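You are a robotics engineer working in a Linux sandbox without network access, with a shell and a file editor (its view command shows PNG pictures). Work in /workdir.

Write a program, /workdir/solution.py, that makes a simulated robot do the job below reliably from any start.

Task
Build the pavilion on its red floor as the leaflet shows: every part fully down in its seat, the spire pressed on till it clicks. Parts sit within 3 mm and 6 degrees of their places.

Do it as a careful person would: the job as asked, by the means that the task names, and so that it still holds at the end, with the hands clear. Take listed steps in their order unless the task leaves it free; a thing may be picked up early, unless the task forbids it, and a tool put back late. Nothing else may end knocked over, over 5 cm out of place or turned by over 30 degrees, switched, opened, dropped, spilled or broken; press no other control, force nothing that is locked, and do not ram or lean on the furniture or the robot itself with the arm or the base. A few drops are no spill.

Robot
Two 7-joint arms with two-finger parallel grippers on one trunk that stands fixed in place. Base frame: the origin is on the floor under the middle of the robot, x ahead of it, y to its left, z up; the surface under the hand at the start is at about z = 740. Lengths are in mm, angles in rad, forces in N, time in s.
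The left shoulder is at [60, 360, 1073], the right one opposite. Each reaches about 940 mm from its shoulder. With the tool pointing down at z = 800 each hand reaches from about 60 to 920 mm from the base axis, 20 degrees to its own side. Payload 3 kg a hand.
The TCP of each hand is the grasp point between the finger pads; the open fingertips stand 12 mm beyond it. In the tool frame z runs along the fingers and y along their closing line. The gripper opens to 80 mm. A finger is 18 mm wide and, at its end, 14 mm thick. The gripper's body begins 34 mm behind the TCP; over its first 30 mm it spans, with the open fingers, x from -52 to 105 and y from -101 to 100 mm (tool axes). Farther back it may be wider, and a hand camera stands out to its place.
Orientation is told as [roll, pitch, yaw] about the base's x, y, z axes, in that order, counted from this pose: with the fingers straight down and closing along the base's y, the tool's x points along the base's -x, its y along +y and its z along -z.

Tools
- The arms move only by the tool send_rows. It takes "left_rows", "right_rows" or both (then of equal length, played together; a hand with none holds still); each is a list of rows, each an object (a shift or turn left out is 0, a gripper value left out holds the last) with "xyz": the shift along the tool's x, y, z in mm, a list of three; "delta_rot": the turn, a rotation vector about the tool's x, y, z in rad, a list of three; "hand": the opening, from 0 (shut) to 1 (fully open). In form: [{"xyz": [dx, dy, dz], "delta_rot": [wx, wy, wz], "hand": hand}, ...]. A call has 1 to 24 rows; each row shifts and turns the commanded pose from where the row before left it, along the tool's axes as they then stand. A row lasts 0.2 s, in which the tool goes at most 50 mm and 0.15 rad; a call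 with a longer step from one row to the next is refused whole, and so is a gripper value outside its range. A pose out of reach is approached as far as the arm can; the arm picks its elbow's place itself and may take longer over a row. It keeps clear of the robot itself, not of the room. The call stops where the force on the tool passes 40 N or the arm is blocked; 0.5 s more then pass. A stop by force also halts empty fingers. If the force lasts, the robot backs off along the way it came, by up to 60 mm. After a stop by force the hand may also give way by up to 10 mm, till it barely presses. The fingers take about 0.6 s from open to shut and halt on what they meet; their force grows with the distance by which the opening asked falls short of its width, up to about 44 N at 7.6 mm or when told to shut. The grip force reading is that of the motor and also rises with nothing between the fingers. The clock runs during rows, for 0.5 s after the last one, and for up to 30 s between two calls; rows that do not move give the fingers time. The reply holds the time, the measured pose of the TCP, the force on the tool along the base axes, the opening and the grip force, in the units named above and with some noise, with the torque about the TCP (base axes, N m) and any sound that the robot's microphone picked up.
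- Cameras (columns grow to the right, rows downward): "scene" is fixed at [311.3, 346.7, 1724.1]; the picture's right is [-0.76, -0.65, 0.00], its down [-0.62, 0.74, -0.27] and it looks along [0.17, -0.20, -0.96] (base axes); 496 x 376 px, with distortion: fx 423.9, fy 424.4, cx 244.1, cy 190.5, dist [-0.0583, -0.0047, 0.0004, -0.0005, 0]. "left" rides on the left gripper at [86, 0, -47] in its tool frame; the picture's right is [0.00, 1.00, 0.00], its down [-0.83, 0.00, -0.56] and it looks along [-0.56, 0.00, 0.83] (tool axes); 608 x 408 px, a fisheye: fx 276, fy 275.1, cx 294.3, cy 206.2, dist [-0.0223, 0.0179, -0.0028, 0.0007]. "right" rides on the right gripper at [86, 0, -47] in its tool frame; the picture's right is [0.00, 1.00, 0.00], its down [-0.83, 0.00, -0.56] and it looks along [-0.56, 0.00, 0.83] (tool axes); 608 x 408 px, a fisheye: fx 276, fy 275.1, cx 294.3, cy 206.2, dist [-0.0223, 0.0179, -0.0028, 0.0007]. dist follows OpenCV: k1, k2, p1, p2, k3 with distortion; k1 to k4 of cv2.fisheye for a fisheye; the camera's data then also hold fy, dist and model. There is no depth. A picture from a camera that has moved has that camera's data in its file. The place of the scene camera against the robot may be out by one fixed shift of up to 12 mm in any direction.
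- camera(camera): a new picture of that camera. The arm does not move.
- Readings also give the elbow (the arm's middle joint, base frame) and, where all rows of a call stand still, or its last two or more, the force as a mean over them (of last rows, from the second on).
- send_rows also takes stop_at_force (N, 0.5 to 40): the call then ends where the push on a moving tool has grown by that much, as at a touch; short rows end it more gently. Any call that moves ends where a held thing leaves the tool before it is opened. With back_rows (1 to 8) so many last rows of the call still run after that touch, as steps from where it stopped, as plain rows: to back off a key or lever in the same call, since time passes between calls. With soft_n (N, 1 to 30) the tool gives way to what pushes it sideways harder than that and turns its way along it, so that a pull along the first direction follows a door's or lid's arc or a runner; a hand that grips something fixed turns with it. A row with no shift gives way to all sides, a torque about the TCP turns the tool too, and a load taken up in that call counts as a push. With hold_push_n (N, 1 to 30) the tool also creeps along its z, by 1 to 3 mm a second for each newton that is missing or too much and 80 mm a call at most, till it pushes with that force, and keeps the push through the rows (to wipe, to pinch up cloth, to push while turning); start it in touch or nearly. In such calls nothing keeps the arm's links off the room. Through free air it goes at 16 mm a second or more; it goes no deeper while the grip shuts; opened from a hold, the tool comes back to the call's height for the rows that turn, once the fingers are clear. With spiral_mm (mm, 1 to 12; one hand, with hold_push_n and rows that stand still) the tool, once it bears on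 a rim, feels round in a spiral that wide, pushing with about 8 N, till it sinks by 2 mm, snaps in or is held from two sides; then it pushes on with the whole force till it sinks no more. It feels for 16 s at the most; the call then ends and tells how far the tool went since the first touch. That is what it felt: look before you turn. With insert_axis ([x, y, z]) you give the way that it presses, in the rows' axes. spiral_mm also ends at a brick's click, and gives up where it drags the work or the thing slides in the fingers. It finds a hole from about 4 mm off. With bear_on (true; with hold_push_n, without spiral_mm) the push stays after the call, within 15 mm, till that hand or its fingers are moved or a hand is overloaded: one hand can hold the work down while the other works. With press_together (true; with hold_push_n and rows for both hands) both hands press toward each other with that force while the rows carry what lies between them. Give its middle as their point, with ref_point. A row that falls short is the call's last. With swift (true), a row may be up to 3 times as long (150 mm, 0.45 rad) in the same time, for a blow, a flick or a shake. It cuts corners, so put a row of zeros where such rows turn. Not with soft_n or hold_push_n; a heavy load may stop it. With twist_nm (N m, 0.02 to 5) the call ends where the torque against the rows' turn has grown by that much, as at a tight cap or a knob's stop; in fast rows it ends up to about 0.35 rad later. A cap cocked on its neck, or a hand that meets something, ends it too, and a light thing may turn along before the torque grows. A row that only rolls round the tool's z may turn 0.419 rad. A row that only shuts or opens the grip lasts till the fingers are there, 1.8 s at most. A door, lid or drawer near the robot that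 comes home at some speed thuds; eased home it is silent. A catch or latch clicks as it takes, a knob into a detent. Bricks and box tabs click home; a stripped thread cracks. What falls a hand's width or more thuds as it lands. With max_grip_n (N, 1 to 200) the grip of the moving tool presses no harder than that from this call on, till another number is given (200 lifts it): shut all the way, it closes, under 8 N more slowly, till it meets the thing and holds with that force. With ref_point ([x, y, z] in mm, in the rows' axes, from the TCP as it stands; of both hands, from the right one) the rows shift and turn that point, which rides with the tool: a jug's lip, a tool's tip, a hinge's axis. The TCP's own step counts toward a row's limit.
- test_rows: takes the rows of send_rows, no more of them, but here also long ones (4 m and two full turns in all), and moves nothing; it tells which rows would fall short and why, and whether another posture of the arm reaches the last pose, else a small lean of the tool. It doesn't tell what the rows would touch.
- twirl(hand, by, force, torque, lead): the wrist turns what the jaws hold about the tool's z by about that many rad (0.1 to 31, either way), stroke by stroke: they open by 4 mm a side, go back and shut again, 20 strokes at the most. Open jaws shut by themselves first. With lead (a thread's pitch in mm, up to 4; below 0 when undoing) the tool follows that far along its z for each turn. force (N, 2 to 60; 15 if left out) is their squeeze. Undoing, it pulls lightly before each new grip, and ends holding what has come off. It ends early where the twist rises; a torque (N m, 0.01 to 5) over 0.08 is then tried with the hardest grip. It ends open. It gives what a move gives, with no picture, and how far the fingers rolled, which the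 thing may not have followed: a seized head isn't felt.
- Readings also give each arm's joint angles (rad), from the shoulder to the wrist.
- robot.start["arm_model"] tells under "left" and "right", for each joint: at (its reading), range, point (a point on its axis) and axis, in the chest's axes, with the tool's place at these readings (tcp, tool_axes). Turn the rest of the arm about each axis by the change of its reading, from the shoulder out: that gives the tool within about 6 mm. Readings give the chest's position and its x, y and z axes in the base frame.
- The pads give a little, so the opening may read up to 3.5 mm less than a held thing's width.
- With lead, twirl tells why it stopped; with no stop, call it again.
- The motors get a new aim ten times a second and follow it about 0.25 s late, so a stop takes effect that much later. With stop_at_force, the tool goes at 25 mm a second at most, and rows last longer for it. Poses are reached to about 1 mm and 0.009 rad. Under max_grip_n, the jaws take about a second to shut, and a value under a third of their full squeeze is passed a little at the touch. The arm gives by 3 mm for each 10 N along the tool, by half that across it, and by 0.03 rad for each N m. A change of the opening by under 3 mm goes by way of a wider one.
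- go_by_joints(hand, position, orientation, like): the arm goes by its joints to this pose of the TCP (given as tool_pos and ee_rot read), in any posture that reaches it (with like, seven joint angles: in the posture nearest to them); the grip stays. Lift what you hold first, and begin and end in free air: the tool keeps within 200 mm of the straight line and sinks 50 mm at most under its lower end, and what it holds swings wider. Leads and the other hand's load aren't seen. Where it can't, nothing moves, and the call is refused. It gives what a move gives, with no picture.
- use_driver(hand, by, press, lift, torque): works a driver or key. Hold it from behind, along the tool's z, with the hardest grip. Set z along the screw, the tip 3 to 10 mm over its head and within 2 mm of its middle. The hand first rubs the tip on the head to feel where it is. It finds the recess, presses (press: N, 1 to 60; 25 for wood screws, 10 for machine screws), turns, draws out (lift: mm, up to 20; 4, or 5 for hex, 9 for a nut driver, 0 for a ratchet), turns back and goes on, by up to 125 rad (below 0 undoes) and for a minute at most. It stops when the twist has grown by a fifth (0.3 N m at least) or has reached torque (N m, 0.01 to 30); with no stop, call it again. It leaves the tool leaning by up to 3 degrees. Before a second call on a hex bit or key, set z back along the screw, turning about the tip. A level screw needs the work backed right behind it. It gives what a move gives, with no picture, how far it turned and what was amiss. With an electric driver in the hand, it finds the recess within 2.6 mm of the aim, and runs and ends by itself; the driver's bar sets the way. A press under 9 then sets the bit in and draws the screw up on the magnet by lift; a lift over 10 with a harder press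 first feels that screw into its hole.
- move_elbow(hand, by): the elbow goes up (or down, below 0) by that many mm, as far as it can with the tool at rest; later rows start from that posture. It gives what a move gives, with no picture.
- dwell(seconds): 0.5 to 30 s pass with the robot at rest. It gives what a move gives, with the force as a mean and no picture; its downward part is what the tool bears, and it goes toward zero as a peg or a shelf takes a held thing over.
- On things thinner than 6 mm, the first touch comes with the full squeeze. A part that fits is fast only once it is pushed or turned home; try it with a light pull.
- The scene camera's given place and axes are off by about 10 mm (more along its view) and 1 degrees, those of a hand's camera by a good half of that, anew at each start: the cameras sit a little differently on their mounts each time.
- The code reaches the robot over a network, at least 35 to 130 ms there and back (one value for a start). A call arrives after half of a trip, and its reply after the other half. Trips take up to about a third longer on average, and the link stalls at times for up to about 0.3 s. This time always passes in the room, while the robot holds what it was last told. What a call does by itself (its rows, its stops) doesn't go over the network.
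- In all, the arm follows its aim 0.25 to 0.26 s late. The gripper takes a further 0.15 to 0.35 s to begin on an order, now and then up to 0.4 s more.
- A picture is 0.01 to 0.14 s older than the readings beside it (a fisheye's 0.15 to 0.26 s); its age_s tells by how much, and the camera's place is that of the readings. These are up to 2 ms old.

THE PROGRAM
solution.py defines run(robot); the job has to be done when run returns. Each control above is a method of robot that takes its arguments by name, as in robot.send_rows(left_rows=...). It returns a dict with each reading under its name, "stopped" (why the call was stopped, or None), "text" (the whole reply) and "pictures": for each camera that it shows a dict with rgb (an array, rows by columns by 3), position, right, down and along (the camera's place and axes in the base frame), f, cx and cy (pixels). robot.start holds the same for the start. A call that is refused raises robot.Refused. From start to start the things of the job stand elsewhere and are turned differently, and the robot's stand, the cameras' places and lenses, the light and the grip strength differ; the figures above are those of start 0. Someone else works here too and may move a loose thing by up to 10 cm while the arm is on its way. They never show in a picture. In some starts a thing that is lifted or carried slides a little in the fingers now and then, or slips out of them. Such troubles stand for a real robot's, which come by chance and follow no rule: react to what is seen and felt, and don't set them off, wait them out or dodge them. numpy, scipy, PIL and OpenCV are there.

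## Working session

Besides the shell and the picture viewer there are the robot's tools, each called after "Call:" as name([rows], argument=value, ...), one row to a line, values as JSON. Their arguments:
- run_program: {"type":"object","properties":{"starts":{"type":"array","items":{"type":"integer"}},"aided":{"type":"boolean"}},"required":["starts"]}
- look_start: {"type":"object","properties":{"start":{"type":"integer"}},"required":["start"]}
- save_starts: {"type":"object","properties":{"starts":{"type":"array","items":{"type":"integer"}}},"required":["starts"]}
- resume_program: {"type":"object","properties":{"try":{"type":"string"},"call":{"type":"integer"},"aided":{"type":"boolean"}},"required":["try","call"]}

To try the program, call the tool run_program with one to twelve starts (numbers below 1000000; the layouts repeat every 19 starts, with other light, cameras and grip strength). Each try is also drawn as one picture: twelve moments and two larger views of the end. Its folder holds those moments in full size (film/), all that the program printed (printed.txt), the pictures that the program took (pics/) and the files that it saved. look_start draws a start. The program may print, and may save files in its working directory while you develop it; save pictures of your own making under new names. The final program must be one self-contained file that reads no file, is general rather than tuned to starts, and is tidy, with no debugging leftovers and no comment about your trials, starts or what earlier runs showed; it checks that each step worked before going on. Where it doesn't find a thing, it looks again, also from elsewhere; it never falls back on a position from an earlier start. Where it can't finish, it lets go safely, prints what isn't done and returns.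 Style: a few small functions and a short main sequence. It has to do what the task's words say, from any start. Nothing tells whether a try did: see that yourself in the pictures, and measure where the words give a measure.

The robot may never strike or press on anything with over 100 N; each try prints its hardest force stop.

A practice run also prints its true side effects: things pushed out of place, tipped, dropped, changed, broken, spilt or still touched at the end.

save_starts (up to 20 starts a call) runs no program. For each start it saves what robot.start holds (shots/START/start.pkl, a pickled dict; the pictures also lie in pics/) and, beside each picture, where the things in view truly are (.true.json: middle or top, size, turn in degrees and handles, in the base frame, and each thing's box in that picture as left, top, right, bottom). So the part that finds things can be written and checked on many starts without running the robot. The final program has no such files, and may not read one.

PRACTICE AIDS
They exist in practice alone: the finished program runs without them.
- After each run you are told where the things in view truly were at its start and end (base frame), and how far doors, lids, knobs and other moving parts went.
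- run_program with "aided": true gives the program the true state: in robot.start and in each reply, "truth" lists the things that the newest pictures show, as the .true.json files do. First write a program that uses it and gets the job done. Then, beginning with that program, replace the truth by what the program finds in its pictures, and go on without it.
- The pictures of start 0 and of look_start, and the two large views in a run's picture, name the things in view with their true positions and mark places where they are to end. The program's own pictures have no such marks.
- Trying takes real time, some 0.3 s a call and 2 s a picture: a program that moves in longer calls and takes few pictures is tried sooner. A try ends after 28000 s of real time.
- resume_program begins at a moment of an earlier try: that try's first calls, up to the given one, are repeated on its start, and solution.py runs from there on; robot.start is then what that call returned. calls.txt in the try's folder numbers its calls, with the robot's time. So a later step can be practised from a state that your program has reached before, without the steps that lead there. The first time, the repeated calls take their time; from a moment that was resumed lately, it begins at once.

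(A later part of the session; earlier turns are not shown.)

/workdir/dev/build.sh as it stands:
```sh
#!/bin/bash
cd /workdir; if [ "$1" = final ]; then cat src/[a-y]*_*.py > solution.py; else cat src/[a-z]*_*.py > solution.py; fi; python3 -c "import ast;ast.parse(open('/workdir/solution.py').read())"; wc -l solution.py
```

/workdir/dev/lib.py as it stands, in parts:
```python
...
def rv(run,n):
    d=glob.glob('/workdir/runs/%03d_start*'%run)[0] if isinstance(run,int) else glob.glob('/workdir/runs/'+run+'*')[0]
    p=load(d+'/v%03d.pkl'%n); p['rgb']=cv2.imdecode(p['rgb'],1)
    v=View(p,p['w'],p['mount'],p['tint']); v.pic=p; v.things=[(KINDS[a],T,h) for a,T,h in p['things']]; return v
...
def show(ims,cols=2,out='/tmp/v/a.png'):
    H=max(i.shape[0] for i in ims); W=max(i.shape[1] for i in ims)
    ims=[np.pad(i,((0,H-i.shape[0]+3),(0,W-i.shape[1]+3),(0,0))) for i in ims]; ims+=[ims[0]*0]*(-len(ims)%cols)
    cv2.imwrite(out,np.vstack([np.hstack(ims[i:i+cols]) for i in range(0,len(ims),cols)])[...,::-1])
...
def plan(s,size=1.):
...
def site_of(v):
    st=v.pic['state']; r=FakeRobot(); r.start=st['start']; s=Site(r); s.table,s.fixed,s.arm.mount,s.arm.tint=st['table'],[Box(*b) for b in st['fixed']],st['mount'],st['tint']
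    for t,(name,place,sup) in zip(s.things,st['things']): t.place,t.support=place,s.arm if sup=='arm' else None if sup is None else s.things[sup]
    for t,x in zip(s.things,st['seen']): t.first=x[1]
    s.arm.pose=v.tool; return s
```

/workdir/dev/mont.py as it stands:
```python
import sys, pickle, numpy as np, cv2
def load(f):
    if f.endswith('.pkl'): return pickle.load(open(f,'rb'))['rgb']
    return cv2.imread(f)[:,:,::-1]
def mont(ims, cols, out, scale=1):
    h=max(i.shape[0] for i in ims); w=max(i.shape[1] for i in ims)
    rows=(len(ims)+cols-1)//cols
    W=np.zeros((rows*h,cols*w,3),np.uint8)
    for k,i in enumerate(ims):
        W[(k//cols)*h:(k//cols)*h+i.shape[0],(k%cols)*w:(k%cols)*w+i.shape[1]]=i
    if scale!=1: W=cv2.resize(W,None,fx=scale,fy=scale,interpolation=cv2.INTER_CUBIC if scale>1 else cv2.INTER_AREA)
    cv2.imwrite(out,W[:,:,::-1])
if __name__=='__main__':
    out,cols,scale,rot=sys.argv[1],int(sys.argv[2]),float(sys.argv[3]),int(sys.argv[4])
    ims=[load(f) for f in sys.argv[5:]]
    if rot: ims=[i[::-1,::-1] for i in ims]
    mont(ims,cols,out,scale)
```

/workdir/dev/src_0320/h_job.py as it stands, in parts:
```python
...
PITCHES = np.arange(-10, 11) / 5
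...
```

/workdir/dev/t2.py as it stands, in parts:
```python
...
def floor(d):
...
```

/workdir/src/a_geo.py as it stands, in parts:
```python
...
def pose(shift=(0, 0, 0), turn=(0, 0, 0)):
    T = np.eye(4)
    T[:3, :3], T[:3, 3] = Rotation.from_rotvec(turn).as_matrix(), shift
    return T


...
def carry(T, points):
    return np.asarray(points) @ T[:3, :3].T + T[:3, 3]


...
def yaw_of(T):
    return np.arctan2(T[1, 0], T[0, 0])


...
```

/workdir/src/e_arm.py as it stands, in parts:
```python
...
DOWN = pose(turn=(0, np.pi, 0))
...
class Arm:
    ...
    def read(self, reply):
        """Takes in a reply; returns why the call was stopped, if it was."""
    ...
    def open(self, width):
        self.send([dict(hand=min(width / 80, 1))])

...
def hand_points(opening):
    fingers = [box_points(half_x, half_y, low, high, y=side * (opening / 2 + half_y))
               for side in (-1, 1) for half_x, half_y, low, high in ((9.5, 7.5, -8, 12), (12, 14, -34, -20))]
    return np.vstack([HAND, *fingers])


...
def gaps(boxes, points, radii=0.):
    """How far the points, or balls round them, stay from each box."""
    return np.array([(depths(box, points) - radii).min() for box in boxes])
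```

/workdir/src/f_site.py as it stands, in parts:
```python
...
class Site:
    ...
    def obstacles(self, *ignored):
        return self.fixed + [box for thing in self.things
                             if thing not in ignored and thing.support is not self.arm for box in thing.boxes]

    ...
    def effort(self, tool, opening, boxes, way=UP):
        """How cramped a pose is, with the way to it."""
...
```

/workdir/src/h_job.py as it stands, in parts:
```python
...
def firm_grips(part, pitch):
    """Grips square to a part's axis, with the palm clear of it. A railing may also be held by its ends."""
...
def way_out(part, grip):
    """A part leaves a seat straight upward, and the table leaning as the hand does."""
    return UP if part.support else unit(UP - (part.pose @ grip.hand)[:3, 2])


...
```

```bash
cd /workdir && cat src/g_seek.py src/h_job.py
```

```text
# ---------------------------------------------------------------- finding a lost part


def colour_spots(site, views, part, points):
    """Clusters of the points at which the views agree on the part's colour and no known thing explains it."""
    kind, alike, votes = part.kind, Shape(), []
    for T, (x, y, z), _ in site.fixed[1:] * (kind.colour == WHITE) + [
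            box for thing in site.things if thing is not part and thing.kind.colour == kind.colour
            for box in thing.boxes]:
        alike.box(x + 3, y + 3, -z - 3, z + 3, at=T)
    for view in views:
        mask = cv2.dilate(cv2.medianBlur(np.uint8(colours(view.rgb) == kind.colour), 3), np.ones((3, 3)))
        row, column = np.clip(view.project(points)[:, ::-1].round(), 0, np.array(mask.shape) - 1).astype(int).T
        votes.append(mask[row, column] > 0)
    shared = sum(votes) > 1
    points, votes = points[shared], np.where(np.array(votes)[:, shared], 1, -1)
    for view, vote in zip(views, votes):
        eye = view.camera[:3, 3]
        behind = eye + (points - eye) * (site.table - eye[2]) / (points[:, 2:] - eye[2])
        vote *= view.shows(points, site.hiders(part)) & ~(alike.hides(behind, eye, 0) & (vote > 0))
    free = np.all([depths(box, points) > 4 for box in site.obstacles(part)], 0)
    weights, spots = free * (votes.sum(0) - 1).clip(0) ** 2, []
    points, weights = points[weights > 0], weights[weights > 0]
    while len(points) > 3 and len(spots) < 4:
        density = [weights[near].sum() for near in cKDTree(points).query_ball_point(points, 10)]
        near = np.linalg.norm(points - points[np.argmax(density)], axis=1) < kind.size * .8
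        spots.append(np.average(points[near], 0, weights[near]))
        points, weights = points[~near], weights[~near]
    return spots


def standing_fits(site, views, part, spot):
    """Fits of the part upright on each level that lies under a spot."""
    kind, hiders, fits = part.kind, site.hiders(part), []
    spread = *[max(20, kind.size / 3.5)] * 2, 0, 0, 0, .2 * (kind.turns > 0)
    levels = {box.pose[2, 3] + box.half[2] for box in site.obstacles(part)[len(site.fixed):]
              if min(box.half[:2]) > 20 and depths(box, np.array([(*spot[:2], box.pose[2, 3])]))[0] < 15}
    for level, yaw in product(levels | {site.table}, np.arange(0, 2 * np.pi / (kind.turns or 24), .4)):
        guess = upright(*spot[:2], level, yaw)
        T, _ = search(views, kind.shape, guess, spread, guess, hiders)
        fits.append(refine(views, kind.shape, T, spread, T, hiders))
    return fits


def toppled_fits(site, views, part, spot):
    """Fits of the part as it leans or lies at about a spot."""
    kind, frame, hiders, fits = part.kind, pose(spot), site.hiders(part), []
    middle = pose(-kind.shape.edges[kind.shape.edges[:, -1] == kind.colour, :3].mean(0))
    spread = np.r_[[7 + kind.size / 10] * 3, .25, .25, .25]
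    guesses = [frame @ upright(yaw=heading) @ pose(turn=(0, tilt, 0)) @ upright(yaw=spin) @ middle
               for tilt, heading in product((.4, 1, 1.57, 2.05), np.arange(0, 6.2, .45))
               for spin in (0, np.pi / 2)[:1 + (kind is RAILING)]]
    rough = [search(views, kind.shape, guess, spread, frame, hiders, [(4, 1)]) for guess in guesses]
    for T, _ in sorted(rough, key=FIT)[-10:]:
        T, _ = search(views, kind.shape, T, .7 * spread, frame, hiders)
        T, _ = refine(views, kind.shape, T, spread, frame, hiders)
        T, fit = refine(views, kind.shape, T, spread, frame, hiders)
        points = carry(T, kind.shape.edges[:, :3])
        if points[:, 2].min() > site.table - 3 and gaps(site.obstacles(part), points).min() < 8:
            spin = 0 if kind.turns else np.arctan2(T[2, 1], T[2, 0])  # lays a round part's y level
            fits.append((T @ upright(yaw=spin), fit))
    return fits


def seek(site, part, views, likely):
    """Finds a part that was dropped or moved: at a likely pose, standing elsewhere, or near its way."""
    def at_likely(views, lean=0.):
        return [locate(views, kind.shape, T, (2, 2, 10 * lean, lean, lean, .05), T @ upright(z=kind.depth), hiders)
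                for T in likely]

    kind, hiders = part.kind, site.hiders(part)
    aside = cKDTree(np.linspace(likely[0][:2, 3], likely[-1][:2, 3], 20)).query(PLAN)[0]
    likely = likely + [T for T, fit in site.vacant(candidates(views, kind, kind.shape, site.table, hiders), part)
                       if fit > CERTAIN]
    for reach in (130, 350):
        area = PLAN[aside < reach]
        points = np.vstack([np.c_[area, np.full(len(area), site.table + z)] for z in range(5, 200, 5)])
        spots = [carry(T, (0, 0, kind.height / 2)) for T, fit in at_likely(views) if fit > SURE]
        for spot in spots + colour_spots(site, views, part, points):
            close = site.look_round(spot)
            askew = at_likely(close, .22) + toppled_fits(site, close, part, spot)
            fits = at_likely(close) + standing_fits(site, close, part, spot) + [(T, fit - .08) for T, fit in askew]
            T, fit = max(fits, key=FIT)
            if fit > SURE:
                return part.put(T, None)
    raise Trouble(f"the {part.kind.name} is not to be found")


# ---------------------------------------------------------------- handling a part

PITCHES = np.arange(-10, 11) / 5
SQUEEZE, TOUCH = 18, 3
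LEAN = .6  # from which the dome drops back onto its foot
NUDGES = ((0, 0), (0, 0), (.9, 0), (-.9, 0), (0, .8), (0, -.8), (1.8, 0), (-1.8, 0))


Grip = namedtuple("Grip", "hand width firm")  # the hand's pose in the part's frame, and what passes the fingers


def off_the_ground(hand, level):
    return raised(hand, max(level + 3 - carry(hand, [(-9, 0, 12), (9, 0, 12)])[:, 2].min(), 0))


def firm_grips(part, pitch):
    """Grips square to a part's axis, with the palm clear of it. A railing may also be held by its ends."""
    kind, points, bottom = part.kind, part.points, part.bottom
    heights = [kind.grip_height] + [70, 42] * int(kind is PILLAR and part.toppled)
    for yaw, height in product(kind.grip_yaws, heights):
        hand = off_the_ground(part.pose @ hand_pose(0, 0, height, np.radians(yaw), pitch), bottom)
        back = min(carry(inv(hand), points)[:, 2].min() + 32, 0)
        if back > -5:
            width = 70 if kind is RAILING and yaw % 180 == 0 else kind.width
            yield Grip(inv(part.pose) @ hand @ pose((0, 0, back)), width, True)


def loose_grips(part, pitch):
    """Grips on a toppled part's middle from any side; they only serve to move it away."""
    middle, boxes, bottom = carry(part.pose, (0, 0, .45 * part.kind.height)), part.boxes, part.bottom
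    for yaw in np.radians(np.arange(0, 360, 15)):
        hand = off_the_ground(hand_pose(*middle, yaw, pitch), bottom)
        for width in (30, 45, 60):
            if gaps(boxes, carry(hand, hand_points(width + 20))).min() > 5:
                yield Grip(inv(part.pose) @ hand, width, False)
                break


def way_out(part, grip):
    """A part leaves a seat straight upward, and the table leaning as the hand does."""
    return UP if part.support else unit(UP - (part.pose @ grip.hand)[:3, 2])


def turned(kind, seat):
    """All the poses in which a part fits a seat."""
    return [seat @ upright(yaw=yaw) for yaw in np.linspace(0, 2 * np.pi, kind.turns or 24, endpoint=False)]


def choose_grip(site, part, goals, towed=()):
    """The grip that leaves most room both where the part is and at one of its goals, and its effort."""
    def effort(hand, opening, *more):
        key = opening, *(hand[:3, 1:] * (20, 20, .5)).round().flat
        if key not in known:
            known[key] = site.effort(hand, min(opening, 80), *more)
        return known[key]

    kind, known, best = part.kind, {}, (None, np.inf)
    here, there = site.obstacles(part), site.obstacles(part, *towed)
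    only_moved = part.toppled and all(abs(tilt_of(T) - tilt_of(part.pose)) < .01 for T in goals)
    for pitch in sorted(PITCHES, key=lambda p: abs(p - kind.grip_pitch)):
        for grip in chain(firm_grips(part, pitch), loose_grips(part, pitch) if only_moved and abs(pitch) < 1 else ()):
            total = 3 * abs(pitch - kind.grip_pitch) * (1 + (pitch < 0)) + 2 * (grip.width > kind.width)
            total += 12 * (not grip.firm) + sum(abs(grip.hand - hand)[:3, :3].max() < .3 for hand in part.tried)
            if total < best[1]:
                total += effort(part.pose @ grip.hand, grip.width + 20, here, way_out(part, grip))
            if total < best[1]:
                total += min((effort(T @ grip.hand, grip.width + 8, there) for T in goals), default=np.inf)
                best = min(best, (grip, total), key=itemgetter(1))
    return best


def holds(arm, part):
    return part.support is arm and abs(arm.opening - arm.closed_at) < 5


def grasp(site, part, goals, towed=()):
    """Comes down on a part, watching that it stays where it is, and closes on it."""
    arm, name = site.arm, part.kind.name
    grip, effort = choose_grip(site, part, goals, towed)
    if effort >= BLOCKED:
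        raise Trouble(f"the hand has no room for the {name}")
    part.tried, part.width, way = part.tried + (grip.hand,), grip.width, way_out(part, grip)
    above = part.points[:, 2].max() + 22 - (part.pose @ grip.hand)[2, 3]
    arm.open(grip.width + 20)
    site.travel(pose((above + 40) * way) @ part.pose @ grip.hand)
    arm.way_out = way
    for height, step in ((above, 10), (0, 4), (0, 1)):
        if not site.spot(arm.look(), part, SURE if step > 1 else CERTAIN) and step > 1:
            raise Trouble(f"the {name} is not where it was")
        if arm.move(pose(height * way) @ part.pose @ grip.hand, step, stop_at_force=TOUCH):
            raise Trouble(f"the hand met something on its way down to the {name}")
    arm.close(SQUEEZE)
    if not (grip.width - 9 if grip.firm else 5) < arm.opening < grip.width + (3 if grip.firm else 12):
        raise Trouble(f"the grip on the {name} failed")
    site.spot(arm.look(), part, CERTAIN)


def check_hold(site, view, part):
    """Checks that the part is still held, and follows it where it has slid or turned between the pads."""
    if not holds(site.arm, part):
        raise Trouble(f"the {part.kind.name} slipped out of the fingers")
    shape, T, about = part.kind.shape, part.pose, (view.tool, site.hiders(part))
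    _, unmoved = refine([view], shape, T, (.12, .5, .12, .004, .001, .01), *about)
    guesses = [raised(T, -slide) for slide in (0, 3, 6, 10, -3)] + [
        search([view], shape, T, spread, *about)[0] for spread in ((4, 0, 5, 0, .08, 0), (10, 0, 15, 0, .35, 0))]
    T, moved = max((refine([view], shape, guess, (2, .5, 2, .004, .05, .01), *about) for guess in guesses), key=FIT)
    if moved > max(unmoved + .1, CERTAIN - .05):
        part.put(T, site.arm)


def pick(site, part, goals):
    arm = site.arm
    grasp(site, part, goals)
    part.home, arm.clicked = part.pose, False
    part.put(part.pose, arm)
    arm.back_off(20, 5)
    arm.back_off(40, 15)
    check_hold(site, arm.look(), part)


def bring(site, part, goals, height):
    """Carries the held part to a height over the goal at which the hand has most room. Returns its index."""
    arm, boxes = site.arm, site.obstacles()
    hands = [goal @ inv(part.place) for goal in goals]
    efforts = [site.effort(hand, min(part.width + 8, 80), boxes) + abs(hand - arm.pose)[:3, :3].max() / 50
               for hand in hands]
    if min(efforts, default=np.inf) > BLOCKED + 25:
        raise Trouble(f"the hand has no room to put the {part.kind.name} down")
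    site.travel(raised(hands[np.argmin(efforts)], height))
    return np.argmin(efforts)


def misfit(part, goal):
    """How far a part is from a pose: sideways, upward and by its turn."""
    change = inv(goal) @ part.pose
    return np.linalg.norm(change[:2, 3]), change[2, 3], np.linalg.norm(turn_of(change)[:3 if part.kind.turns else 2])


def line_up(site, part, support, seat, height, nudge=(0, 0)):
    """Looks at the held part and its support, and brings the part to a height over its seat."""
    arm = site.arm
    view = arm.look()
    check_hold(site, view, part)
    if part.kind is not ROOF and not site.spot(view, support):  # the roof hides its support
        raise Trouble(f"the {support.kind.name} is not where it was")
    goal = raised(support.pose @ seat, height)
    hand = goal @ inv(part.place) if misfit(part, goal)[2] > .015 else arm.aim
    shift = (goal - hand @ part.place)[:3, 3] + nudge[0] * np.cross(hand[:3, 1], UP) + nudge[1] * hand[:3, 1]
    if arm.move(pose(shift) @ hand, 8, stop_at_force=2 * TOUCH):
        raise Trouble(f"the {part.kind.name} met something over its seat")


def insert(site, part, support, seat):
    """Feels for the opening of the seat and lowers the held part to its bottom. Returns its place there."""
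    arm, kind = site.arm, part.kind
    seat = turned(kind, seat)[bring(site, part, turned(kind, support.pose @ seat), kind.depth + 50)]
    for gap in (15, 4):
        line_up(site, part, support, seat, kind.depth + gap)
    for nudge in NUDGES:
        line_up(site, part, support, seat, kind.depth + 3, nudge)
        over = arm.aim
        stopped = arm.move(raised(over, -5.5), 6, stop_at_force=4 * TOUCH)
        if not stopped and arm.force[2] < TOUCH:
            touched = arm.move(raised(over, -kind.depth - 8), 1.5, stop_at_force=TOUCH + 1)
            if touched and misfit(part, support.pose @ seat)[1] < 3:
                return seat
        arm.move(over, 6)
    raise Trouble(f"the {kind.name} does not go into its seat")


def press_home(arm):
    """Presses harder and harder till a click has been heard."""
    for force in (8, 14, 22):
        arm.move(raised(arm.aim, -9), .7, stop_at_force=force)
        if arm.clicked:
            return
    raise Trouble("the spire does not click")


def release(site, part):
    """Opens the fingers and lifts them clear of the part."""
    arm = site.arm
    arm.open(part.width + 8)
    if part.kind is PILLAR and not part.toppled:  # its capital may have come to hang on a pad
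        arm.back_off(-3, 2)
    arm.back_off(part.points[:, 2].max() + 40 - arm.pose[2, 3], 12)


def free_places(site, part, tilt=0.):
    """Poses of a part, leaning by `tilt`, on clear patches of the table between the places where things stood."""
    def rank(xy):
        return -min(gaps(others, np.array([(*xy, site.table)])).min(), 110), np.linalg.norm(xy - part.pose[:2, 3])

    others, kind = site.obstacles(part)[1:], part.kind
    righting = unit(np.cross(UP, part.pose[:3, 2])) * (tilt - tilt_of(part.pose))
    lean = pose(turn=righting) @ pose(turn=turn_of(part.pose)) @ upright(z=-kind.height / 2)
    model = Thing(kind, raised(lean, site.table - min(Thing(kind, lean).bottom, lean[2, 3])))
    patches = {tuple((a.first + b.first)[:2, 3] / 2) for a, b in product(site.things[:6], repeat=2)}
    moves = [upright(*xy, 0, yaw) for xy in sorted(patches, key=rank)[:4] for yaw in np.arange(12) * np.pi / 6]
    return [move @ model.pose for move in moves if gaps(others, carry(move, model.points)).min() > 15]


def set_down(site, part, places):
    """Puts the held part down at one of the places."""
    arm = site.arm
    place = places[bring(site, part, places, 40)]
    check_hold(site, arm.look(), part)
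    arm.move(raised(place, 8) @ inv(part.place), 8, stop_at_force=2 * TOUCH)
    arm.move(raised(arm.aim, -20), 1.5, stop_at_force=TOUCH)
    part.home = pose((*(part.pose - place)[:2, 3], 0)) @ place
    part.put(part.home, None)
    release(site, part)


def next_goals(site, part, seats):
    """Where to take a part: to its seat, or first to a better stand or a roomier place on the table."""
    def first_within_reach():
        ways = [free_places(site, part)] * int(tilt_of(part.pose) > .5) + [seats]
        ways += [free_places(site, part, LEAN)] * int(part.toppled and part.kind is DOME)
        return next((goals for goals in ways if choose_grip(site, part, goals)[1] < BLOCKED), None)

    def will_do(T):
        place, part.place = part.place, part.place @ inv(part.pose) @ T
        goals, part.place = first_within_reach(), place
        return goals and choose_grip(site, part, [T])[1] < BLOCKED

    goals = first_within_reach()
    if not goals and choose_grip(site, part, [part.pose])[1] < BLOCKED:
        goals = next(([T] for T in free_places(site, part, tilt_of(part.pose))[::2] if will_do(T)), None)
    return goals or seats


def sits(part, support, seat):
    errors = [misfit(part, support.pose @ T) for T in turned(part.kind, seat)]
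    return any(aside < 2.8 and abs(up) < 2 and turn < .1 for aside, up, turn in errors)


def install(site, part, support, seat):
    """Takes a part to its seat and checks that it sits there; or takes it to where it can be gripped better."""
    arm = site.arm
    if part.support is not arm:
        seats = turned(part.kind, support.pose @ seat)
        goals = next_goals(site, part, seats)
        pick(site, part, goals)
        if goals is not seats:
            return set_down(site, part, goals)
    seat = insert(site, part, support, seat)
    if part.kind is SPIRE:
        press_home(arm)
    part.place, part.support = seat, support
    release(site, part)
    view = arm.look()
    site.spot(view, support, .8)
    if not site.spot(view, part) or not sits(part, support, seat):
        raise Trouble(f"the {part.kind.name} does not sit right")


# ---------------------------------------------------------------- making room

CRAMPED, MOST_SHIFT = 4, 37


def handle(site, base, shift=(0, 0, 0)):
    """The low part in the floor or the block that is best to drag it by, if one can be gripped."""
    efforts = {part: choose_grip(site, part, [pose(shift) @ part.pose], site.family(base))[1]
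               for part in site.on(base) if part.kind in (URN, RAILING)}
    return min((part for part in efforts if efforts[part] < BLOCKED), key=efforts.get, default=None)


def plan_room(site, jobs):
    """Small shifts of the floor and the block that leave the hand room for the jobs."""
    def strain(shifts):
        moved, total = [(base, shift) for base, shift in zip(bases, shifts) if shift.any()], np.inf
        for base, shift in moved:
            base.place = pose(shift) @ base.place
        if all(distance(base.pose, base.first) < MOST_SHIFT for base, _ in moved):
            total = sum(1 + np.linalg.norm(shift) / 25 + np.exp(1 - site.clearance(base) / 3) for base, shift in moved)
            total += sum(choose_grip(site, part, turned(part.kind, support.pose @ seat))[1]
                         for part, support, seat in jobs)
        for base, shift in moved:
            base.place = inv(pose(shift)) @ base.place
        return total

    bases = [base for base in (site.floor, site.block) if handle(site, base)]
    steps = [np.outer(which, (*step, 0)) for which in product((0, 1), repeat=len(bases)) if any(which)
             for length in (10, 28) for step in ring(8, length)]
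    shifts = np.zeros((len(bases), 3))
    least = strain(shifts)
    while steps and least > CRAMPED:
        ranked = sorted(((s, strain(s)) for s in shifts + steps), key=itemgetter(1))
        best = next(((s, total) for s, total in ranked if total < least
                     and all(handle(site, base, shift) for base, shift in zip(bases, s))), None)
        if best is None:
            break
        shifts, least = best
    return [(base, shift) for base, shift in zip(bases, shifts) if shift.any()]


def drag(site, base, shift):
    """Slides the floor or the block over the table by a part that stands in it."""
    arm, part = site.arm, handle(site, base, shift)
    if part:
        grasp(site, part, [pose(shift) @ part.pose], site.family(base))
        before, part.tried = arm.pose, ()
        arm.move(pose(shift) @ arm.aim, 3, stop_at_force=15)
        base.place = pose((*(arm.pose - before)[:2, 3], 0)) @ base.place
        release(site, part)


def make_room(site, jobs):
    for _ in range(3):
        shifts = jobs and not site.on(site.arm) and plan_room(site, jobs)
        if not shifts:
            return
        for base, shift in shifts:
            drag(site, base, shift)
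        site.survey(site.overview())


# ---------------------------------------------------------------- the job

ATTEMPTS = 8
STEPS = [(URN, FLOOR, [upright(z=13)]),
         (RAILING, FLOOR, [upright(x, 0, 13) for x in (-PITCH, PITCH)]),
         (PILLAR, FLOOR, [upright(x, y, 13) for x, y in CORNERS]),
         (ROOF, FLOOR, [upright(z=128)]),
         (DOME, ROOF, [upright(z=34.2)]),
         (SPIRE, DOME, [upright(z=50.6)])]


def prepare(site, idle):
    """Parks the other arm, calibrates the camera and finds everything. Returns the jobs in their order."""
    idle.move(hand_pose(*idle.pose[:2, 3], 1100))
    idle.move(hand_pose(300, -480, 1100), 45)
    site.arm.move(hand_pose(site.arm.pose[0, 3], min(site.arm.pose[1, 3], 350), 1080))
    for poses in (SURVEY, SURVEY + SECOND_LOOK, SURVEY):
        try:
            views = [site.look_from(T) for T in poses]
            site.calibrate(views)
            for thing in site.survey(views):
                raise Trouble(f"the {thing.kind.name} is not in sight")
            break
        except Trouble as trouble:
            print("Trouble:", trouble)
    else:
        raise Trouble("the parts were not all found")
    for thing in site.things:
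        thing.first = thing.home = thing.pose
    by_kind = sorted(site.things, key=lambda thing: thing.pose[1, 3])
    return [(part, support, seat) for kind, support_kind, seats in STEPS
            for support in by_kind if support.kind is support_kind
            for part, seat in zip((thing for thing in by_kind if thing.kind is kind), seats)]


def withdraw(site):
    """Lifts the hand out of the work, opening it first unless it holds a part."""
    arm = site.arm
    if not any(holds(arm, load) for load in site.on(arm)):
        for load in site.on(arm):
            load.put(load.home, None)
        arm.open(arm.opening + 12)
    arm.back_off(np.clip(site.table + 260 - arm.pose[2, 3], 30, 200), 10, stop_at_force=20)


def recover(site, part, support, seat, regrip):
    """Finds out how things stand after a trouble."""
    withdraw(site)
    views = site.overview()
    site.survey(views, part)
    if holds(site.arm, part):
        return set_down(site, part, free_places(site, part)) if regrip else None
    was_on, was_at = part.support, part.pose
    part.put(part.home, None)
    seek(site, part, views, [part.home, was_at, support.pose @ seat])
    if sits(part, support, seat):
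        part.put(part.pose, support)
    elif distance(part.pose, was_at) < 5 and was_on is not support:
        part.put(part.pose, was_on)


def persist(site, jobs):
    """Does the first of the jobs, anew after each trouble."""
    def done():
        return part.support is support and (part.kind is not SPIRE or site.arm.clicked)

    part, support, seat = jobs[0]
    for attempt in range(ATTEMPTS):
        try:
            if attempt:
                recover(site, part, support, seat, regrip=attempt % 2 == 0)
            if not done():
                make_room(site, [job for job in jobs if job[0].kind is RAILING is part.kind])
                install(site, part, support, seat)
            if done():
                return
        except Trouble as trouble:
            print("Trouble:", trouble)
    raise Trouble(f"the {part.kind.name} and what follows it are not in place")


def give_up(site):
    """Leaves the hand empty and out of the work."""
    withdraw(site)
    for load in site.on(site.arm):
        try:
            set_down(site, load, free_places(site, load))
        except Trouble:
            site.arm.move(raised(site.arm.aim, site.table - load.bottom), 4, stop_at_force=TOUCH)
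            load.put(load.pose, None)
            release(site, load)


def run(robot):
    site = Site(robot)
    try:
        jobs = prepare(site, Arm(robot, "right"))
        for done in range(len(jobs)):
            persist(site, jobs[done:])
        withdraw(site)
        print("The pavilion is built.")
    except Trouble as trouble:
        print("Not done:", trouble)
        give_up(site)
```

```bash
cd /workdir && cat src/z_dev.py dev/lib.py dev/t20.py dev/t27.py dev/sum.py dev/resume.py
```

```text
# ================================================================ dev logging
import pickle
np.set_printoptions(precision=1, suppress=True, linewidth=200)
_S = dict(n=0, t=0, site=None)
def _six(T): return '[%.1f %.1f %.1f|%.1f %.1f %.1f]' % (*T[:3, 3], *np.degrees(turn_of(T)))
_L, _Q = [], []
def _log(*a): _L.append(' '.join(map(str, ('%4.0f' % _S['t'], *a))))
def _done():
    pickle.dump(_Q, open('q.pkl', 'wb'))
    open('log.txt', 'w').write('\n'.join(_L) + '\n'); print('END', _S['t'], _S['calls'])
def _wrap(owner, name, after):
    old = owner[name] if isinstance(owner, dict) else getattr(owner, name)
    def new(*a, **k):
        r = old(*a, **k); after(r, *a, **k); return r
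    if isinstance(owner, dict): owner[name] = new
    else: setattr(owner, name, new)
def _read(r, arm, reply):
    _S['t'] = reply['time_s']
    extra = [l for l in reply['text'].split('\n') if l and not l.startswith(('left', 'right', 'chest', 'time_s', 'stops so', 'stopped', 'hardest press'))]
    if extra or r: _log('  REPLY', re.sub(r'.*?: ', '', str(r))[:34], extra, 'F', arm.force, 'w', arm.opening)
_wrap(Arm, 'read', _read)
_vinit = View.__init__
def _vnew(self, picture, opening, mount=np.eye(4), tint=(1, 1, 1)):
    _vinit(self, picture, opening, mount, tint); _S['n'] += 1; self.n = _S['n']
    ok, png = cv2.imencode('.png', picture['rgb'])
    s = _S['site']
    state = dict(call=_S['calls'], table=s.table, fixed=[tuple(b) for b in s.fixed], mount=s.arm.mount, tint=s.arm.tint, start=_S['start'],
                 seen=[(t.width, t.first, t.home) for t in s.things], things=[(t.kind.name, t.place, 'arm' if t.support is s.arm else t.support and s.things.index(t.support)) for t in s.things])
    pickle.dump(dict(picture, rgb=png, w=float(opening), mount=mount, tint=tint, state=state, things=[(t.kind.name, t.pose, t.support is s.arm) for t in s.things]), open('v%03d.pkl' % self.n, 'wb'))
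View.__init__ = _vnew
_wrap(Site, '__init__', lambda r, s, robot: _S.update(site=s))
_wrap(globals(), 'locate', lambda r, *a, **k: _S.update(last=r))
_spot = Site.spot
def _spot2(self, view, thing, *a, **k):
    T0 = thing.pose; r = _spot(self, view, thing, *a, **k); T, fit = _S['last']
    held = thing.support is self.arm
    F = self.arm.pose if held else pose(T0[:3, 3])
    d = np.r_[F[:3, :3].T @ (T[:3, 3] - T0[:3, 3]), np.degrees(F[:3, :3].T @ turn_of(T @ inv(T0)))]
    _log('  v%d' % view.n, 'held' if held else 'spot', thing.kind.name, '%.2f' % fit, 'd', d, '' if held else T[:3, 3])
    return r
Site.spot = _spot2
_wrap(Site, 'find', lambda r, s, v, t: _log('find', t.kind.name, r, _six(t.pose)))
_wrap(globals(), 'fit_mount', lambda r, v, s: _log('mount', len(v), '%.2f' % r[1], _six(r[0]), _six(v[0].mount)))
_grasp = grasp
def grasp(site, p, goals, towed=()):
    r, e = choose_grip(site, p, goals, towed)
    if r is not None: _log('GRIP', p.kind.name, '%.1f' % e, 'at', p.pose[:3, 3], 'tilt %.0f' % np.degrees(tilt_of(p.pose)), 'h', r.hand[:3, 3], r.width, r.firm, 'yaw,pitch', np.degrees(Rotation.from_matrix((p.pose @ r.hand @ DOWN)[:3, :3]).as_euler('xyz'))[::-1])
    _grasp(site, p, goals, towed)
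_wrap(globals(), 'seek', lambda r, s, p, *a: _log('SEEK', p.kind.name, p.pose[:3, 3], 'tilt %.0f' % np.degrees(tilt_of(p.pose))))
_wrap(globals(), 'colour_spots', lambda r, *a: _log('  spots', [x.round().tolist() for x in r]))
for _n in ('standing_fits', 'toppled_fits'): _wrap(globals(), _n, lambda r, s, v, p, spot, _n=_n: _log('  ', _n, [x.n for x in v], *[('%.2f' % f, _six(T)) for T, f in sorted(r, key=FIT)[-1:]]))
_wrap(globals(), 'set_down', lambda r, s, p, *a: _log('SET DOWN', p.pose[:3, 3]))
_wrap(globals(), 'plan_room', lambda r, s, j: _log('ROOM', [(b.kind.name, x) for b, x in r]))
_wrap(globals(), 'misfit', lambda r, p, g: p.support is _S['site'].arm and _log('  misfit %.2f %.1f %.3f' % r, (p.pose[:2, 3] - g[:2, 3]) @ _S['site'].arm.pose[:2, :2]))
_wrap(Arm, 'close', lambda r, a, f: _log('  closed', a.opening, a.force))
_wrap(Arm, 'swing', lambda r, a, g, *x: _log('  swing', g[:3, 3], 'err %.1f' % distance(a.pose, g)))
_wrap(Trouble, '__init__', lambda r, s, *a: _log('TROUBLE', *a))
_check = check_hold
def check_hold(site, view, part):
    P = part.place; _check(site, view, part); r = part.place
    _log('  v%d held' % view.n, part.kind.name, *(('SLID', r[:3, 3] - P[:3, 3], np.degrees(turn_of(r @ inv(P)))) if r is not P else ()))
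def _moved(r, arm, goal, step=30, **k):
    if k.get('stop_at_force') == 12: _log('  PROBE', 'F', arm.force, (arm.pose[:3, 3] - goal[:3, 3]) @ arm.pose[:3, :3])
_wrap(Arm, 'move', _moved)


class _Proxy:
    def __init__(s, robot):
        s._r, s.start, s.Refused = robot, robot.start, robot.Refused
    def __getattr__(s, name):
        def call(**k):
            try: r = getattr(s._r, name)(**k)
            except s.Refused as e:
                _log('  REFUSED', name, e, np.round(k.get('like', 0), 2).tolist(), np.round(_S['site'].arm.joints, 2).tolist()); raise
            _S['calls'] += 1
            if 'left_elbow' in r and name != 'camera':
                q = np.array(r['left_joint angles']); _Q.append((r['time_s'], name, q, r['left_elbow'], k.get('like')))
            return r
        return call
_run, _S['calls'] = run, 0
def run(robot):
    _S['start'] = {k: v for k, v in robot.start.items() if k != 'pictures'}
    try: _run(_Proxy(robot))
    finally: _done()
def _jobs(site):
    by = sorted(site.things, key=lambda t: t.first[1, 3])
    return [(p, s, q) for k, sk, seats in STEPS for s in by if s.kind is sk for p, q in zip((t for t in by if t.kind is k), seats)]
def _restore(robot, state):
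    robot = _Proxy(robot); robot.start = _S['start'] = state['start']; _S['calls'] = state['call']
    s = Site(robot); s.table, s.fixed, s.arm.mount, s.arm.tint = state['table'], [Box(*b) for b in state['fixed']], state['mount'], state['tint']
    for t, (name, place, support) in zip(s.things, state['things']):
        t.place, t.support = place, s.arm if support == 'arm' else None if support is None else s.things[support]
    for t, (width, first, home) in zip(s.things, state['seen']): t.width, t.first, t.home = width or 0, first, home if isinstance(home, np.ndarray) else t.pose
    s.arm.send([{}]); s.arm.aim = s.arm.pose; s.arm.closed_at = s.arm.opening
    return s
import glob, pickle, time, sys, os
exec(''.join(open(f).read() for f in sorted(glob.glob('/workdir/src/[a-y]*_*.py'))))
sys.path.insert(0,'/workdir/dev')
from mont import mont
np.set_printoptions(precision=2, suppress=True, linewidth=190)
def load(f): return pickle.load(open(f,'rb'))
def calpose(c): return pose(c[:3], np.radians(c[3:]))
CAL0 = calpose([3.905,3.785,14.582,0.071,0.589,0.084]); CAL0R = calpose([0.395,-2.135,10.495,0.27,0.709,-0.379])
def view(f, mount=np.eye(4), tint=(1,1,1)):
    p=load(f); v=View(p,p['w'],mount,tint); v.pic=p; return v
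def six(T): return np.r_[T[:3,3], np.degrees(turn_of(T))]
def draw(v, items, s=3, crop=True, size=None, hiders=()):
    im=v.pic['rgb'] if hasattr(v,'pic') else (v.rgb.clip(0,1)*255).astype(np.uint8)
    P=[v.project(carry(T,outline(v,sh,T,hiders)[0])) for sh,T in items]
    A=np.vstack(P)
    H,W=im.shape[:2]
    if crop and len(A): lo=np.maximum(A.min(0)-15,0).astype(int); hi=np.minimum(A.max(0)+15,[W,H]).astype(int)
    else: lo=np.zeros(2,int); hi=np.array([W,H])
    if size: s=size/(hi-lo).max()
    im=cv2.resize(im[lo[1]:hi[1],lo[0]:hi[0]],None,fx=s,fy=s,interpolation=cv2.INTER_CUBIC)
    for k,p in enumerate(P):
        for u in (p-lo+.5)*s-.5: cv2.circle(im,tuple(np.round(u).astype(int)),1,[(0,255,0),(0,255,255),(255,0,255),(60,60,255)][k%4],-1)
    return np.ascontiguousarray(im[::-1,::-1])
KINDS={k.name:k for k in (FLOOR,BLOCK,URN,RAILING,PILLAR,ROOF,DOME,SPIRE)}
def rv(run,n):
    d=glob.glob('/workdir/runs/%03d_start*'%run)[0] if isinstance(run,int) else glob.glob('/workdir/runs/'+run+'*')[0]
    p=load(d+'/v%03d.pkl'%n); p['rgb']=cv2.imdecode(p['rgb'],1)
    v=View(p,p['w'],p['mount'],p['tint']); v.pic=p; v.things=[(KINDS[a],T,h) for a,T,h in p['things']]; return v
def hid(v,i): return [(k.shape,T) for j,(k,T,h) in enumerate(v.things) if j!=i]
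def show(ims,cols=2,out='/tmp/v/a.png'):
    H=max(i.shape[0] for i in ims); W=max(i.shape[1] for i in ims)
    ims=[np.pad(i,((0,H-i.shape[0]+3),(0,W-i.shape[1]+3),(0,0))) for i in ims]; ims+=[ims[0]*0]*(-len(ims)%cols)
    cv2.imwrite(out,np.vstack([np.hstack(ims[i:i+cols]) for i in range(0,len(ims),cols)])[...,::-1])
def overlay(v,idx,poses=None,size=700,focus=None,pad=15):
    im=v.pic['rgb']; poses=poses or {}
    P=[v.project(carry(poses.get(i,v.things[i][1]),outline(v,v.things[i][0].shape,poses.get(i,v.things[i][1]),hid(v,i))[0])) for i in idx]
    A=np.vstack(P if focus is None else [P[focus]]); H,W=im.shape[:2]
    if len(A)==0: A=np.array([[0,0],[W,H]])
    lo=np.maximum(A.min(0)-pad,0).astype(int); hi=np.minimum(A.max(0)+pad,[W,H]).astype(int); s=size/(hi-lo).max()
    im=cv2.resize(im[lo[1]:hi[1],lo[0]:hi[0]],None,fx=s,fy=s,interpolation=cv2.INTER_CUBIC)
    for k,p in enumerate(P):
        for u in (p-lo+.5)*s-.5: cv2.circle(im,tuple(np.round(u).astype(int)),1,[(0,255,0),(0,255,255),(255,0,255),(60,60,255)][k%4],-1)
    return np.ascontiguousarray(im[::-1,::-1])
class FakeRobot: pass
def world(k):
    W=load(f'/workdir/data/world{k}.pkl'); r=FakeRobot(); r.start=load(f'/workdir/shots/{k}/start.pkl'); s=Site(r)
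    s.table,s.fixed=W['table'],[Box(*b) for b in W['fixed']]
    for t in s.things[:6]: t.place=W[t.kind.name]
    return s
def plan(s,size=1.):
    im=np.full((int(520*size),int(800*size),3),255,np.uint8)
    def px(p): return (int((680-p[1])*size*.8),int((1000-p[0])*size*.8))
    def poly(P,c,t=1): cv2.polylines(im,[cv2.convexHull(np.array([px(p) for p in P]))],True,c,t)
    for T,h,_ in s.fixed[1:]:
        P=carry(T,np.array(list(product(*[(-a,a) for a in h])))); poly(P,(150,150,150))
    for t in s.things:
        for T,h,_ in t.boxes[:1]: poly(carry(T,np.array(list(product(*[(-a,a) for a in h])))),dict(floor=(220,0,0),roof=(220,0,220),dome=(200,200,0),railing=(200,200,0),urn=(0,160,160),spire=(120,60,0)).get(t.kind.name,(0,0,0)),2)
    return im,poly
def resid(v,i,T,size=480,pad=25):
    k=v.things[i][0]; pts,nrm,col,sz=outline(v,k.shape,T,hid(v,i)); px=v.project(carry(T,pts)); off,st=nearest_edges(v,px,nrm,col,4)
    im=v.pic['rgb']; H,W=im.shape[:2]; lo=np.maximum(px.min(0)-pad,0).astype(int); hi=np.minimum(px.max(0)+pad,[W,H]).astype(int); s=size/(hi-lo).max()
    im=cv2.resize(im[lo[1]:hi[1],lo[0]:hi[0]],None,fx=s,fy=s,interpolation=cv2.INTER_CUBIC); im=(255*(im/255.)**.7).astype(np.uint8)
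    for p,n,o,w in zip(px,nrm,off,st):
        a=tuple(np.round((p-lo+.5)*s-.5).astype(int)); b=tuple(np.round((p+n*o-lo+.5)*s-.5).astype(int))
        if w>.25: cv2.line(im,a,b,(255,0,255),1)
        cv2.circle(im,a,1,(0,255,0) if w>.25 else (0,0,255),-1)
    return np.ascontiguousarray(im[::-1,::-1])
def site_of(v):
    st=v.pic['state']; r=FakeRobot(); r.start=st['start']; s=Site(r); s.table,s.fixed,s.arm.mount,s.arm.tint=st['table'],[Box(*b) for b in st['fixed']],st['mount'],st['tint']
    for t,(name,place,sup) in zip(s.things,st['things']): t.place,t.support=place,s.arm if sup=='arm' else None if sup is None else s.things[sup]
    for t,x in zip(s.things,st['seen']): t.first=x[1]
    s.arm.pose=v.tool; return s
exec(open('/workdir/dev/lib.py').read())
for k in sys.argv[1:]:
    s=world(int(k)) if k.isdigit() else site_of(rv(k.split(':')[0],int(k.split(':')[1]))); out=[]; t0=time.time()
    for t in s.things:
        if t.first is None: t.first=t.pose
    for kind,sk,seats in STEPS:
        sup=next(t for t in s.things if t.kind is sk)
        parts=sorted((t for t in s.things if t.kind is kind),key=lambda t:t.pose[1,3]); jobs=[(p,sup,q) for p,q in zip(parts,seats)]
        for j,(p,sup,q) in enumerate(jobs):
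            if p.support is sup: continue
            if kind is RAILING:
                for b,sh in plan_room(s,jobs[j:]):
                    b.place=pose(sh)@b.place; out.append('DRAG %s %s c%.0f'%(b.kind.name,sh[:2].round(),s.clearance(b)))
            g,e=choose_grip(s,p,turned(kind,sup.pose@q)); out.append('%s %s%.1f'%(kind.name[:2],'**'*int(e>50),e)+('@%.1f'%-np.arcsin((g.hand@DOWN)[2,0]))*int(abs(g.hand[2,0])>.01)+'W'*int(g.width>60))
            p.place,p.support=q,sup
    print(k,' '.join(out),'%.0fs'%(time.time()-t0),flush=True)
exec(open('/workdir/dev/lib.py').read())
def hp(T): return np.degrees(Rotation.from_matrix((T@DOWN)[:3,:3]).as_euler('xyz'))[::-1].round()
def chain(s,p,sup,q):
    out=[]; t0=time.time()
    for _ in range(4):
        seats=turned(p.kind,sup.pose@q); goals=next_goals(s,p,seats); g,e=choose_grip(s,p,goals)
        if e>=BLOCKED: out.append('BLOCKED'); break
        G=min(goals,key=lambda T:s.effort(T@g,min(span(p.kind,g)+8,80),s.obstacles(p)))
        out.append('%s e%.1f pick%s put%s'%('SEAT' if goals is seats else 'table%s t%.0f'%(G[:2,3].round(),np.degrees(tilt_of(G))),e,hp(p.pose@g),hp(G@g)))
        if goals is seats: break
        p.put(G if tilt_of(G)>.7 else upright(*G[:2,3],s.table,yaw_of(G)),None)
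    return ' -> '.join(out)+' %.0fs'%(time.time()-t0)
if __name__=='__main__':
  if sys.argv[1]=='real':
    s=site_of(rv('024_start25',124)); T=s.things
    T[5].put(pose((599.5,6.7,749.6),np.radians((-105.2,-63.1,-76.7))),None); print(chain(s,T[5],T[4],upright(z=50.6)))
  else:
    rng=np.random.default_rng(int(sys.argv[1]))
    for k in rng.permutation(19)[:int(sys.argv[2])]:
      for name,tilt in (('urn',87),('railing',90),('pillar',90),('dome',122),('spire',108)):
        s=world(k)
        for t in s.things: t.first=t.pose
        for kind,sk,seats in STEPS:
            sup=next(t for t in s.things if t.kind is sk); parts=sorted((t for t in s.things if t.kind is kind),key=lambda t:t.pose[1,3])
            if kind.name==name:
                j=rng.integers(len(parts))
                for p,q in list(zip(parts,seats))[:j]: p.place,p.support=q,sup
                p,q=parts[j],seats[j]; break
            for p,q in zip(parts,seats): p.place,p.support=q,sup
        a,b=p.pose[:2,3],(sup.pose@q)[:2,3]
        for _ in range(500):
            xy=a+(b-a)*rng.random()+rng.normal(0,45,2); L=upright(*xy,0,rng.uniform(0,6.28))@pose(turn=(0,np.radians(tilt),0))
            p.put(L,None); p.put(raised(L,s.table-p.bottom),None)
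            if gaps(s.obstacles(p)[1:],p.points).min()>2: break
        print(k,name,p.pose[:2,3].round(),'gap %.0f'%gaps(s.obstacles(p)[1:],p.points).min(),chain(s,p,sup,q),flush=True)
import sys,glob,re
for pat in sys.argv[1:]:
  for d in sorted(glob.glob('/workdir/runs/'+pat+'*')):
    try: L=open(d+'/log.txt').read().split('\n')
    except: continue
    out=[]; cur=None
    for l in L:
        w=l.split()
        if len(w)<2: continue
        if w[1]=='GRIP': cur=dict(n=w[2][:2],p=0,s=[],t=[],z=''); out.append(cur)
        elif cur is None:
            if w[1]=='TROUBLE': out.append(dict(n='!'+' '.join(w[2:]),p=0,s=[],t=[],z=''))
        elif w[1]=='PROBE': cur['p']+=1
        elif 'SLID' in l: cur['s'].append(','.join(re.search(r'SLID \[(.*?)\]',l)[1].split()))
        elif w[1]=='TROUBLE': cur['t'].append(' '.join(w[2:]))
        elif w[1]=='misfit': cur['z']=w[3]
    print(d.split('/')[-1], ' '.join('%s%d'%(c['n'],c['p'])+('z'+c['z'] if c['p'] and abs(float(c['z']))>1.5 else '')+''.join('[%s]'%s for s in c['s'])+''.join('<%s>'%t for t in c['t']) for c in out))
import sys,glob,pickle,base64,zlib
run,n,snip=sys.argv[1:4]
d=glob.glob('/workdir/runs/'+run+'*')[0]
st=pickle.load(open(d+'/v%03d.pkl'%int(n),'rb'))['state']
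src=''.join(open(f).read() for f in sorted(glob.glob('/workdir/src/[a-z]*_*.py')))
src+='\nimport base64,zlib\n_STATE=%r\n'%base64.b64encode(zlib.compress(pickle.dumps(st)))
src+='def run(robot):\n    try: _go(robot)\n    except Trouble: pass\n    finally: _done()\ndef _go(robot):\n    site=_restore(robot,pickle.loads(zlib.decompress(base64.b64decode(_STATE)))); arm=site.arm; T=site.things\n'+''.join('    '+l for l in open(snip))
open('/workdir/solution.py','w').write(src); print(d.split('/')[-1],'call',st['call'])
```

```bash
cd /workdir && dev/build.sh && (timeout 560 python3 dev/t20.py 029_start84:129 0 1 2 3 4 5 6 7 8 > /tmp/t20a.txt 2>&1 & timeout 560 python3 dev/t20.py 9 10 11 12 13 14 15 16 17 18 > /tmp/t20b.txt 2>&1; wait); cat /tmp/t20a.txt /tmp/t20b.txt
```

```text
1537 solution.py
029_start84:129 sp **136.2@-0.4 2s
0 ur 0.7@0.2 DRAG block [ 13. -13.] c34 ra 2.2@0.2 ra 1.2 pi 0.1 pi 0.1 pi 0.1 pi 0.1 ro 0.1 do 0.6@0.6 sp 0.9 60s
1 ur 0.7@0.2 ra 0.9 ra 1.0 pi 0.1 pi 0.1 pi 0.0 pi 0.0 ro 0.7@0.2 do 0.9@0.6 sp 0.9 8s
2 ur 0.0 ra 0.9 ra 2.9@0.2 pi 0.1 pi 0.1 pi 0.0 pi 0.0 ro 0.1 do 0.6@0.6 sp 0.9 5s
3 ur 0.0 ra 0.9 ra 0.9 pi 0.1 pi 0.1 pi 0.0 pi 0.1 ro 0.1 do 2.4@0.8 sp 1.1 5s
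4 ur 0.0 ra 1.8 ra 1.3 pi 0.1 pi 0.1 pi 0.1 pi 0.1 ro 0.7@0.2 do 0.6@0.6 sp 0.9 5s
5 ur 0.0 DRAG block [ -0. -20.] c68 ra 0.9 ra 1.4 pi 0.1 pi 0.1 pi 0.0 pi 0.0 ro 0.7@0.2 do 0.6@0.6 sp 0.9 58s
6 ur 0.7@0.2 DRAG block [-0. 20.] c52 ra 1.3 ra 1.1 pi 0.1 pi 0.1 pi 0.0 pi 0.0 ro 0.1 do 0.6@0.6 sp 1.0 71s
7 ur 0.7@0.2 ra 2.2@0.2 ra 2.2@0.2 pi 0.1 pi 0.1 pi 0.0 pi 0.0 ro 0.1 do 0.6@0.6 sp 3.5@0.8 20s
8 ur 0.7@0.2 DRAG block [ -0. -18.] c56 ra 2.2@0.2 ra 2.5@0.2 pi 0.1 pi 0.1 pi 0.0 pi 0.1 ro 0.1 do 0.6@0.6 sp **103.6@-0.2 59s
9 ur 0.1 DRAG block [ -0. -28.] c33 ra 0.9 ra 0.9 pi 0.1 pi 0.1 pi 0.0 pi 0.0 ro 0.1 do 0.6@0.6 sp 0.9 24s
10 ur 0.0 ra 0.9 ra 1.5 pi 0.1 pi 0.1 pi 0.1 pi 0.4 ro 0.1 do 0.6@0.6 sp 1.8@0.2 5s
11 ur 0.0 ra 2.2@0.2 ra 2.2@0.2 pi 0.1 pi 0.1 pi 0.0 pi 0.0 ro 0.1 do 0.6@0.6 sp 0.9 22s
12 ur 0.0 DRAG floor [ -7. -21.] c32 ra 2.5@0.2 ra 2.4@0.2 pi 0.1 pi 0.1 pi 0.0 pi 0.0 ro 0.1 do 0.6@0.6 sp 3.0@0.6 59s
13 ur 0.7@0.2 DRAG floor [ -0. -14.] c41 DRAG block [ 13. -27.] c14 ra 0.9 ra 1.2 pi 0.1 pi 0.1 pi 0.0 pi 0.1 ro 0.1 do 0.6@0.6 sp 0.9 70s
14 ur 0.0 DRAG floor [-10.   0.] c27 ra 1.4 ra 0.9 pi 0.1 pi 0.1 pi 0.0 pi 0.1 ro 0.1 do 0.6@0.6 sp 0.9 29s
15 ur 0.0 DRAG block [ -0. -28.] c26 ra 0.9 ra 1.0 pi 0.1 pi 0.1 pi 0.0 pi 0.1 ro 0.1 do 0.6@0.6 sp 1.5@0.2 26s
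16 ur 0.0 ra 0.9 ra 1.5 pi 0.1 pi 0.1 pi 0.1 pi 0.2 ro 0.1 do 0.6@0.6 sp 0.9 8s
17 ur 0.0 ra 0.9 ra 0.9 pi 0.1 pi 0.1 pi 0.0 pi 0.1 ro 1.3@0.4 do 0.6@0.6 sp 0.9 6s
18 ur 0.0 ra 2.2@0.2 ra 2.4@0.2 pi 0.1 pi 0.1 pi 0.0 pi 0.0 ro 0.1 do 0.6@0.6 sp 2.3@-0.2 22s
```

```bash
cd /workdir && cat > /tmp/p.py <<'E'
exec(open('/workdir/dev/lib.py').read())
s=site_of(rv('029_start84',129))
im,poly=plan(s,1.)
show([im],1)
sp=s.things[5]; print(sp.pose[:3,3], s.floor.pose[:3,3], np.degrees(yaw_of(s.floor.pose)), s.block.pose[:3,3])
here=s.obstacles(sp); R=[]
for pitch in PITCHES:
    for g in firm_grips(sp,pitch):
        H=sp.pose@g.hand
        e=s.effort(H,g.width+20,here,way_out(sp,g))
        R.append((e,pitch,np.degrees(Rotation.from_matrix((H@DOWN)[:3,:3]).as_euler('xyz'))[::-1].round(), gaps(here,carry(H,hand_points(38))).min().round(1)))
for r in sorted(R,key=lambda r:r[0])[:10]: print(r)
print()
for r in sorted(R,key=lambda r:-r[3])[:14]: print(r)
E
python3 /tmp/p.py
```

```text
[622.35 114.05 740.  ] [532.36 195.12 740.  ] 87.53623394590731 [524.15 465.44 740.  ]
(np.float64(133.16890537848846), np.float64(-0.4), array([150., -23.,   0.]), np.float64(-1.8))
(np.float64(137.9576066728953), np.float64(-0.4), array([-165.,  -23.,    0.]), np.float64(-2.3))
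(np.float64(137.9576066728953), np.float64(0.4), array([15., 23.,  0.]), np.float64(-2.3))
(np.float64(140.55976488414464), np.float64(-0.4), array([135., -23.,   0.]), np.float64(-2.6))
(np.float64(150.81218626302643), np.float64(0.8), array([15., 46., -0.]), np.float64(-3.6))
(np.float64(150.81218626302643), np.float64(0.8), array([-75.,  46.,   0.]), np.float64(-3.6))
(np.float64(152.71087681641578), np.float64(0.8), array([30., 46., -0.]), np.float64(-3.8))
(np.float64(152.71087681641578), np.float64(0.8), array([-90.,  46.,   0.]), np.float64(-3.8))
(np.float64(154.91713168285446), np.float64(-0.4), array([105., -23.,  -0.]), np.float64(-4.0))
(np.float64(156.6870974765028), np.float64(-0.4), array([165., -23.,   0.]), np.float64(-4.2))

(np.float64(133.16890537848846), np.float64(-0.4), array([150., -23.,   0.]), np.float64(-1.8))
(np.float64(137.9576066728953), np.float64(-0.4), array([-165.,  -23.,    0.]), np.float64(-2.3))
(np.float64(137.9576066728953), np.float64(0.4), array([15., 23.,  0.]), np.float64(-2.3))
(np.float64(140.55976488414464), np.float64(-0.4), array([135., -23.,   0.]), np.float64(-2.6))
(np.float64(150.81218626302643), np.float64(0.8), array([15., 46., -0.]), np.float64(-3.6))
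(np.float64(150.81218626302643), np.float64(0.8), array([-75.,  46.,   0.]), np.float64(-3.6))
(np.float64(152.71087681641578), np.float64(0.8), array([30., 46., -0.]), np.float64(-3.8))
(np.float64(152.71087681641578), np.float64(0.8), array([-90.,  46.,   0.]), np.float64(-3.8))
(np.float64(154.91713168285446), np.float64(-0.4), array([105., -23.,  -0.]), np.float64(-4.0))
(np.float64(156.6870974765028), np.float64(-0.4), array([165., -23.,   0.]), np.float64(-4.2))
(np.float64(157.61845224886773), np.float64(0.8), array([45., 46., -0.]), np.float64(-4.3))
(np.float64(157.61845224886773), np.float64(0.8), array([-105.,   46.,    0.]), np.float64(-4.3))
(np.float64(159.1821773944423), np.float64(0.6), array([30., 34., -0.]), np.float64(-4.4))
(np.float64(163.17823331662854), np.float64(0.8), array([-120.,   46.,    0.]), np.float64(-4.8))
```

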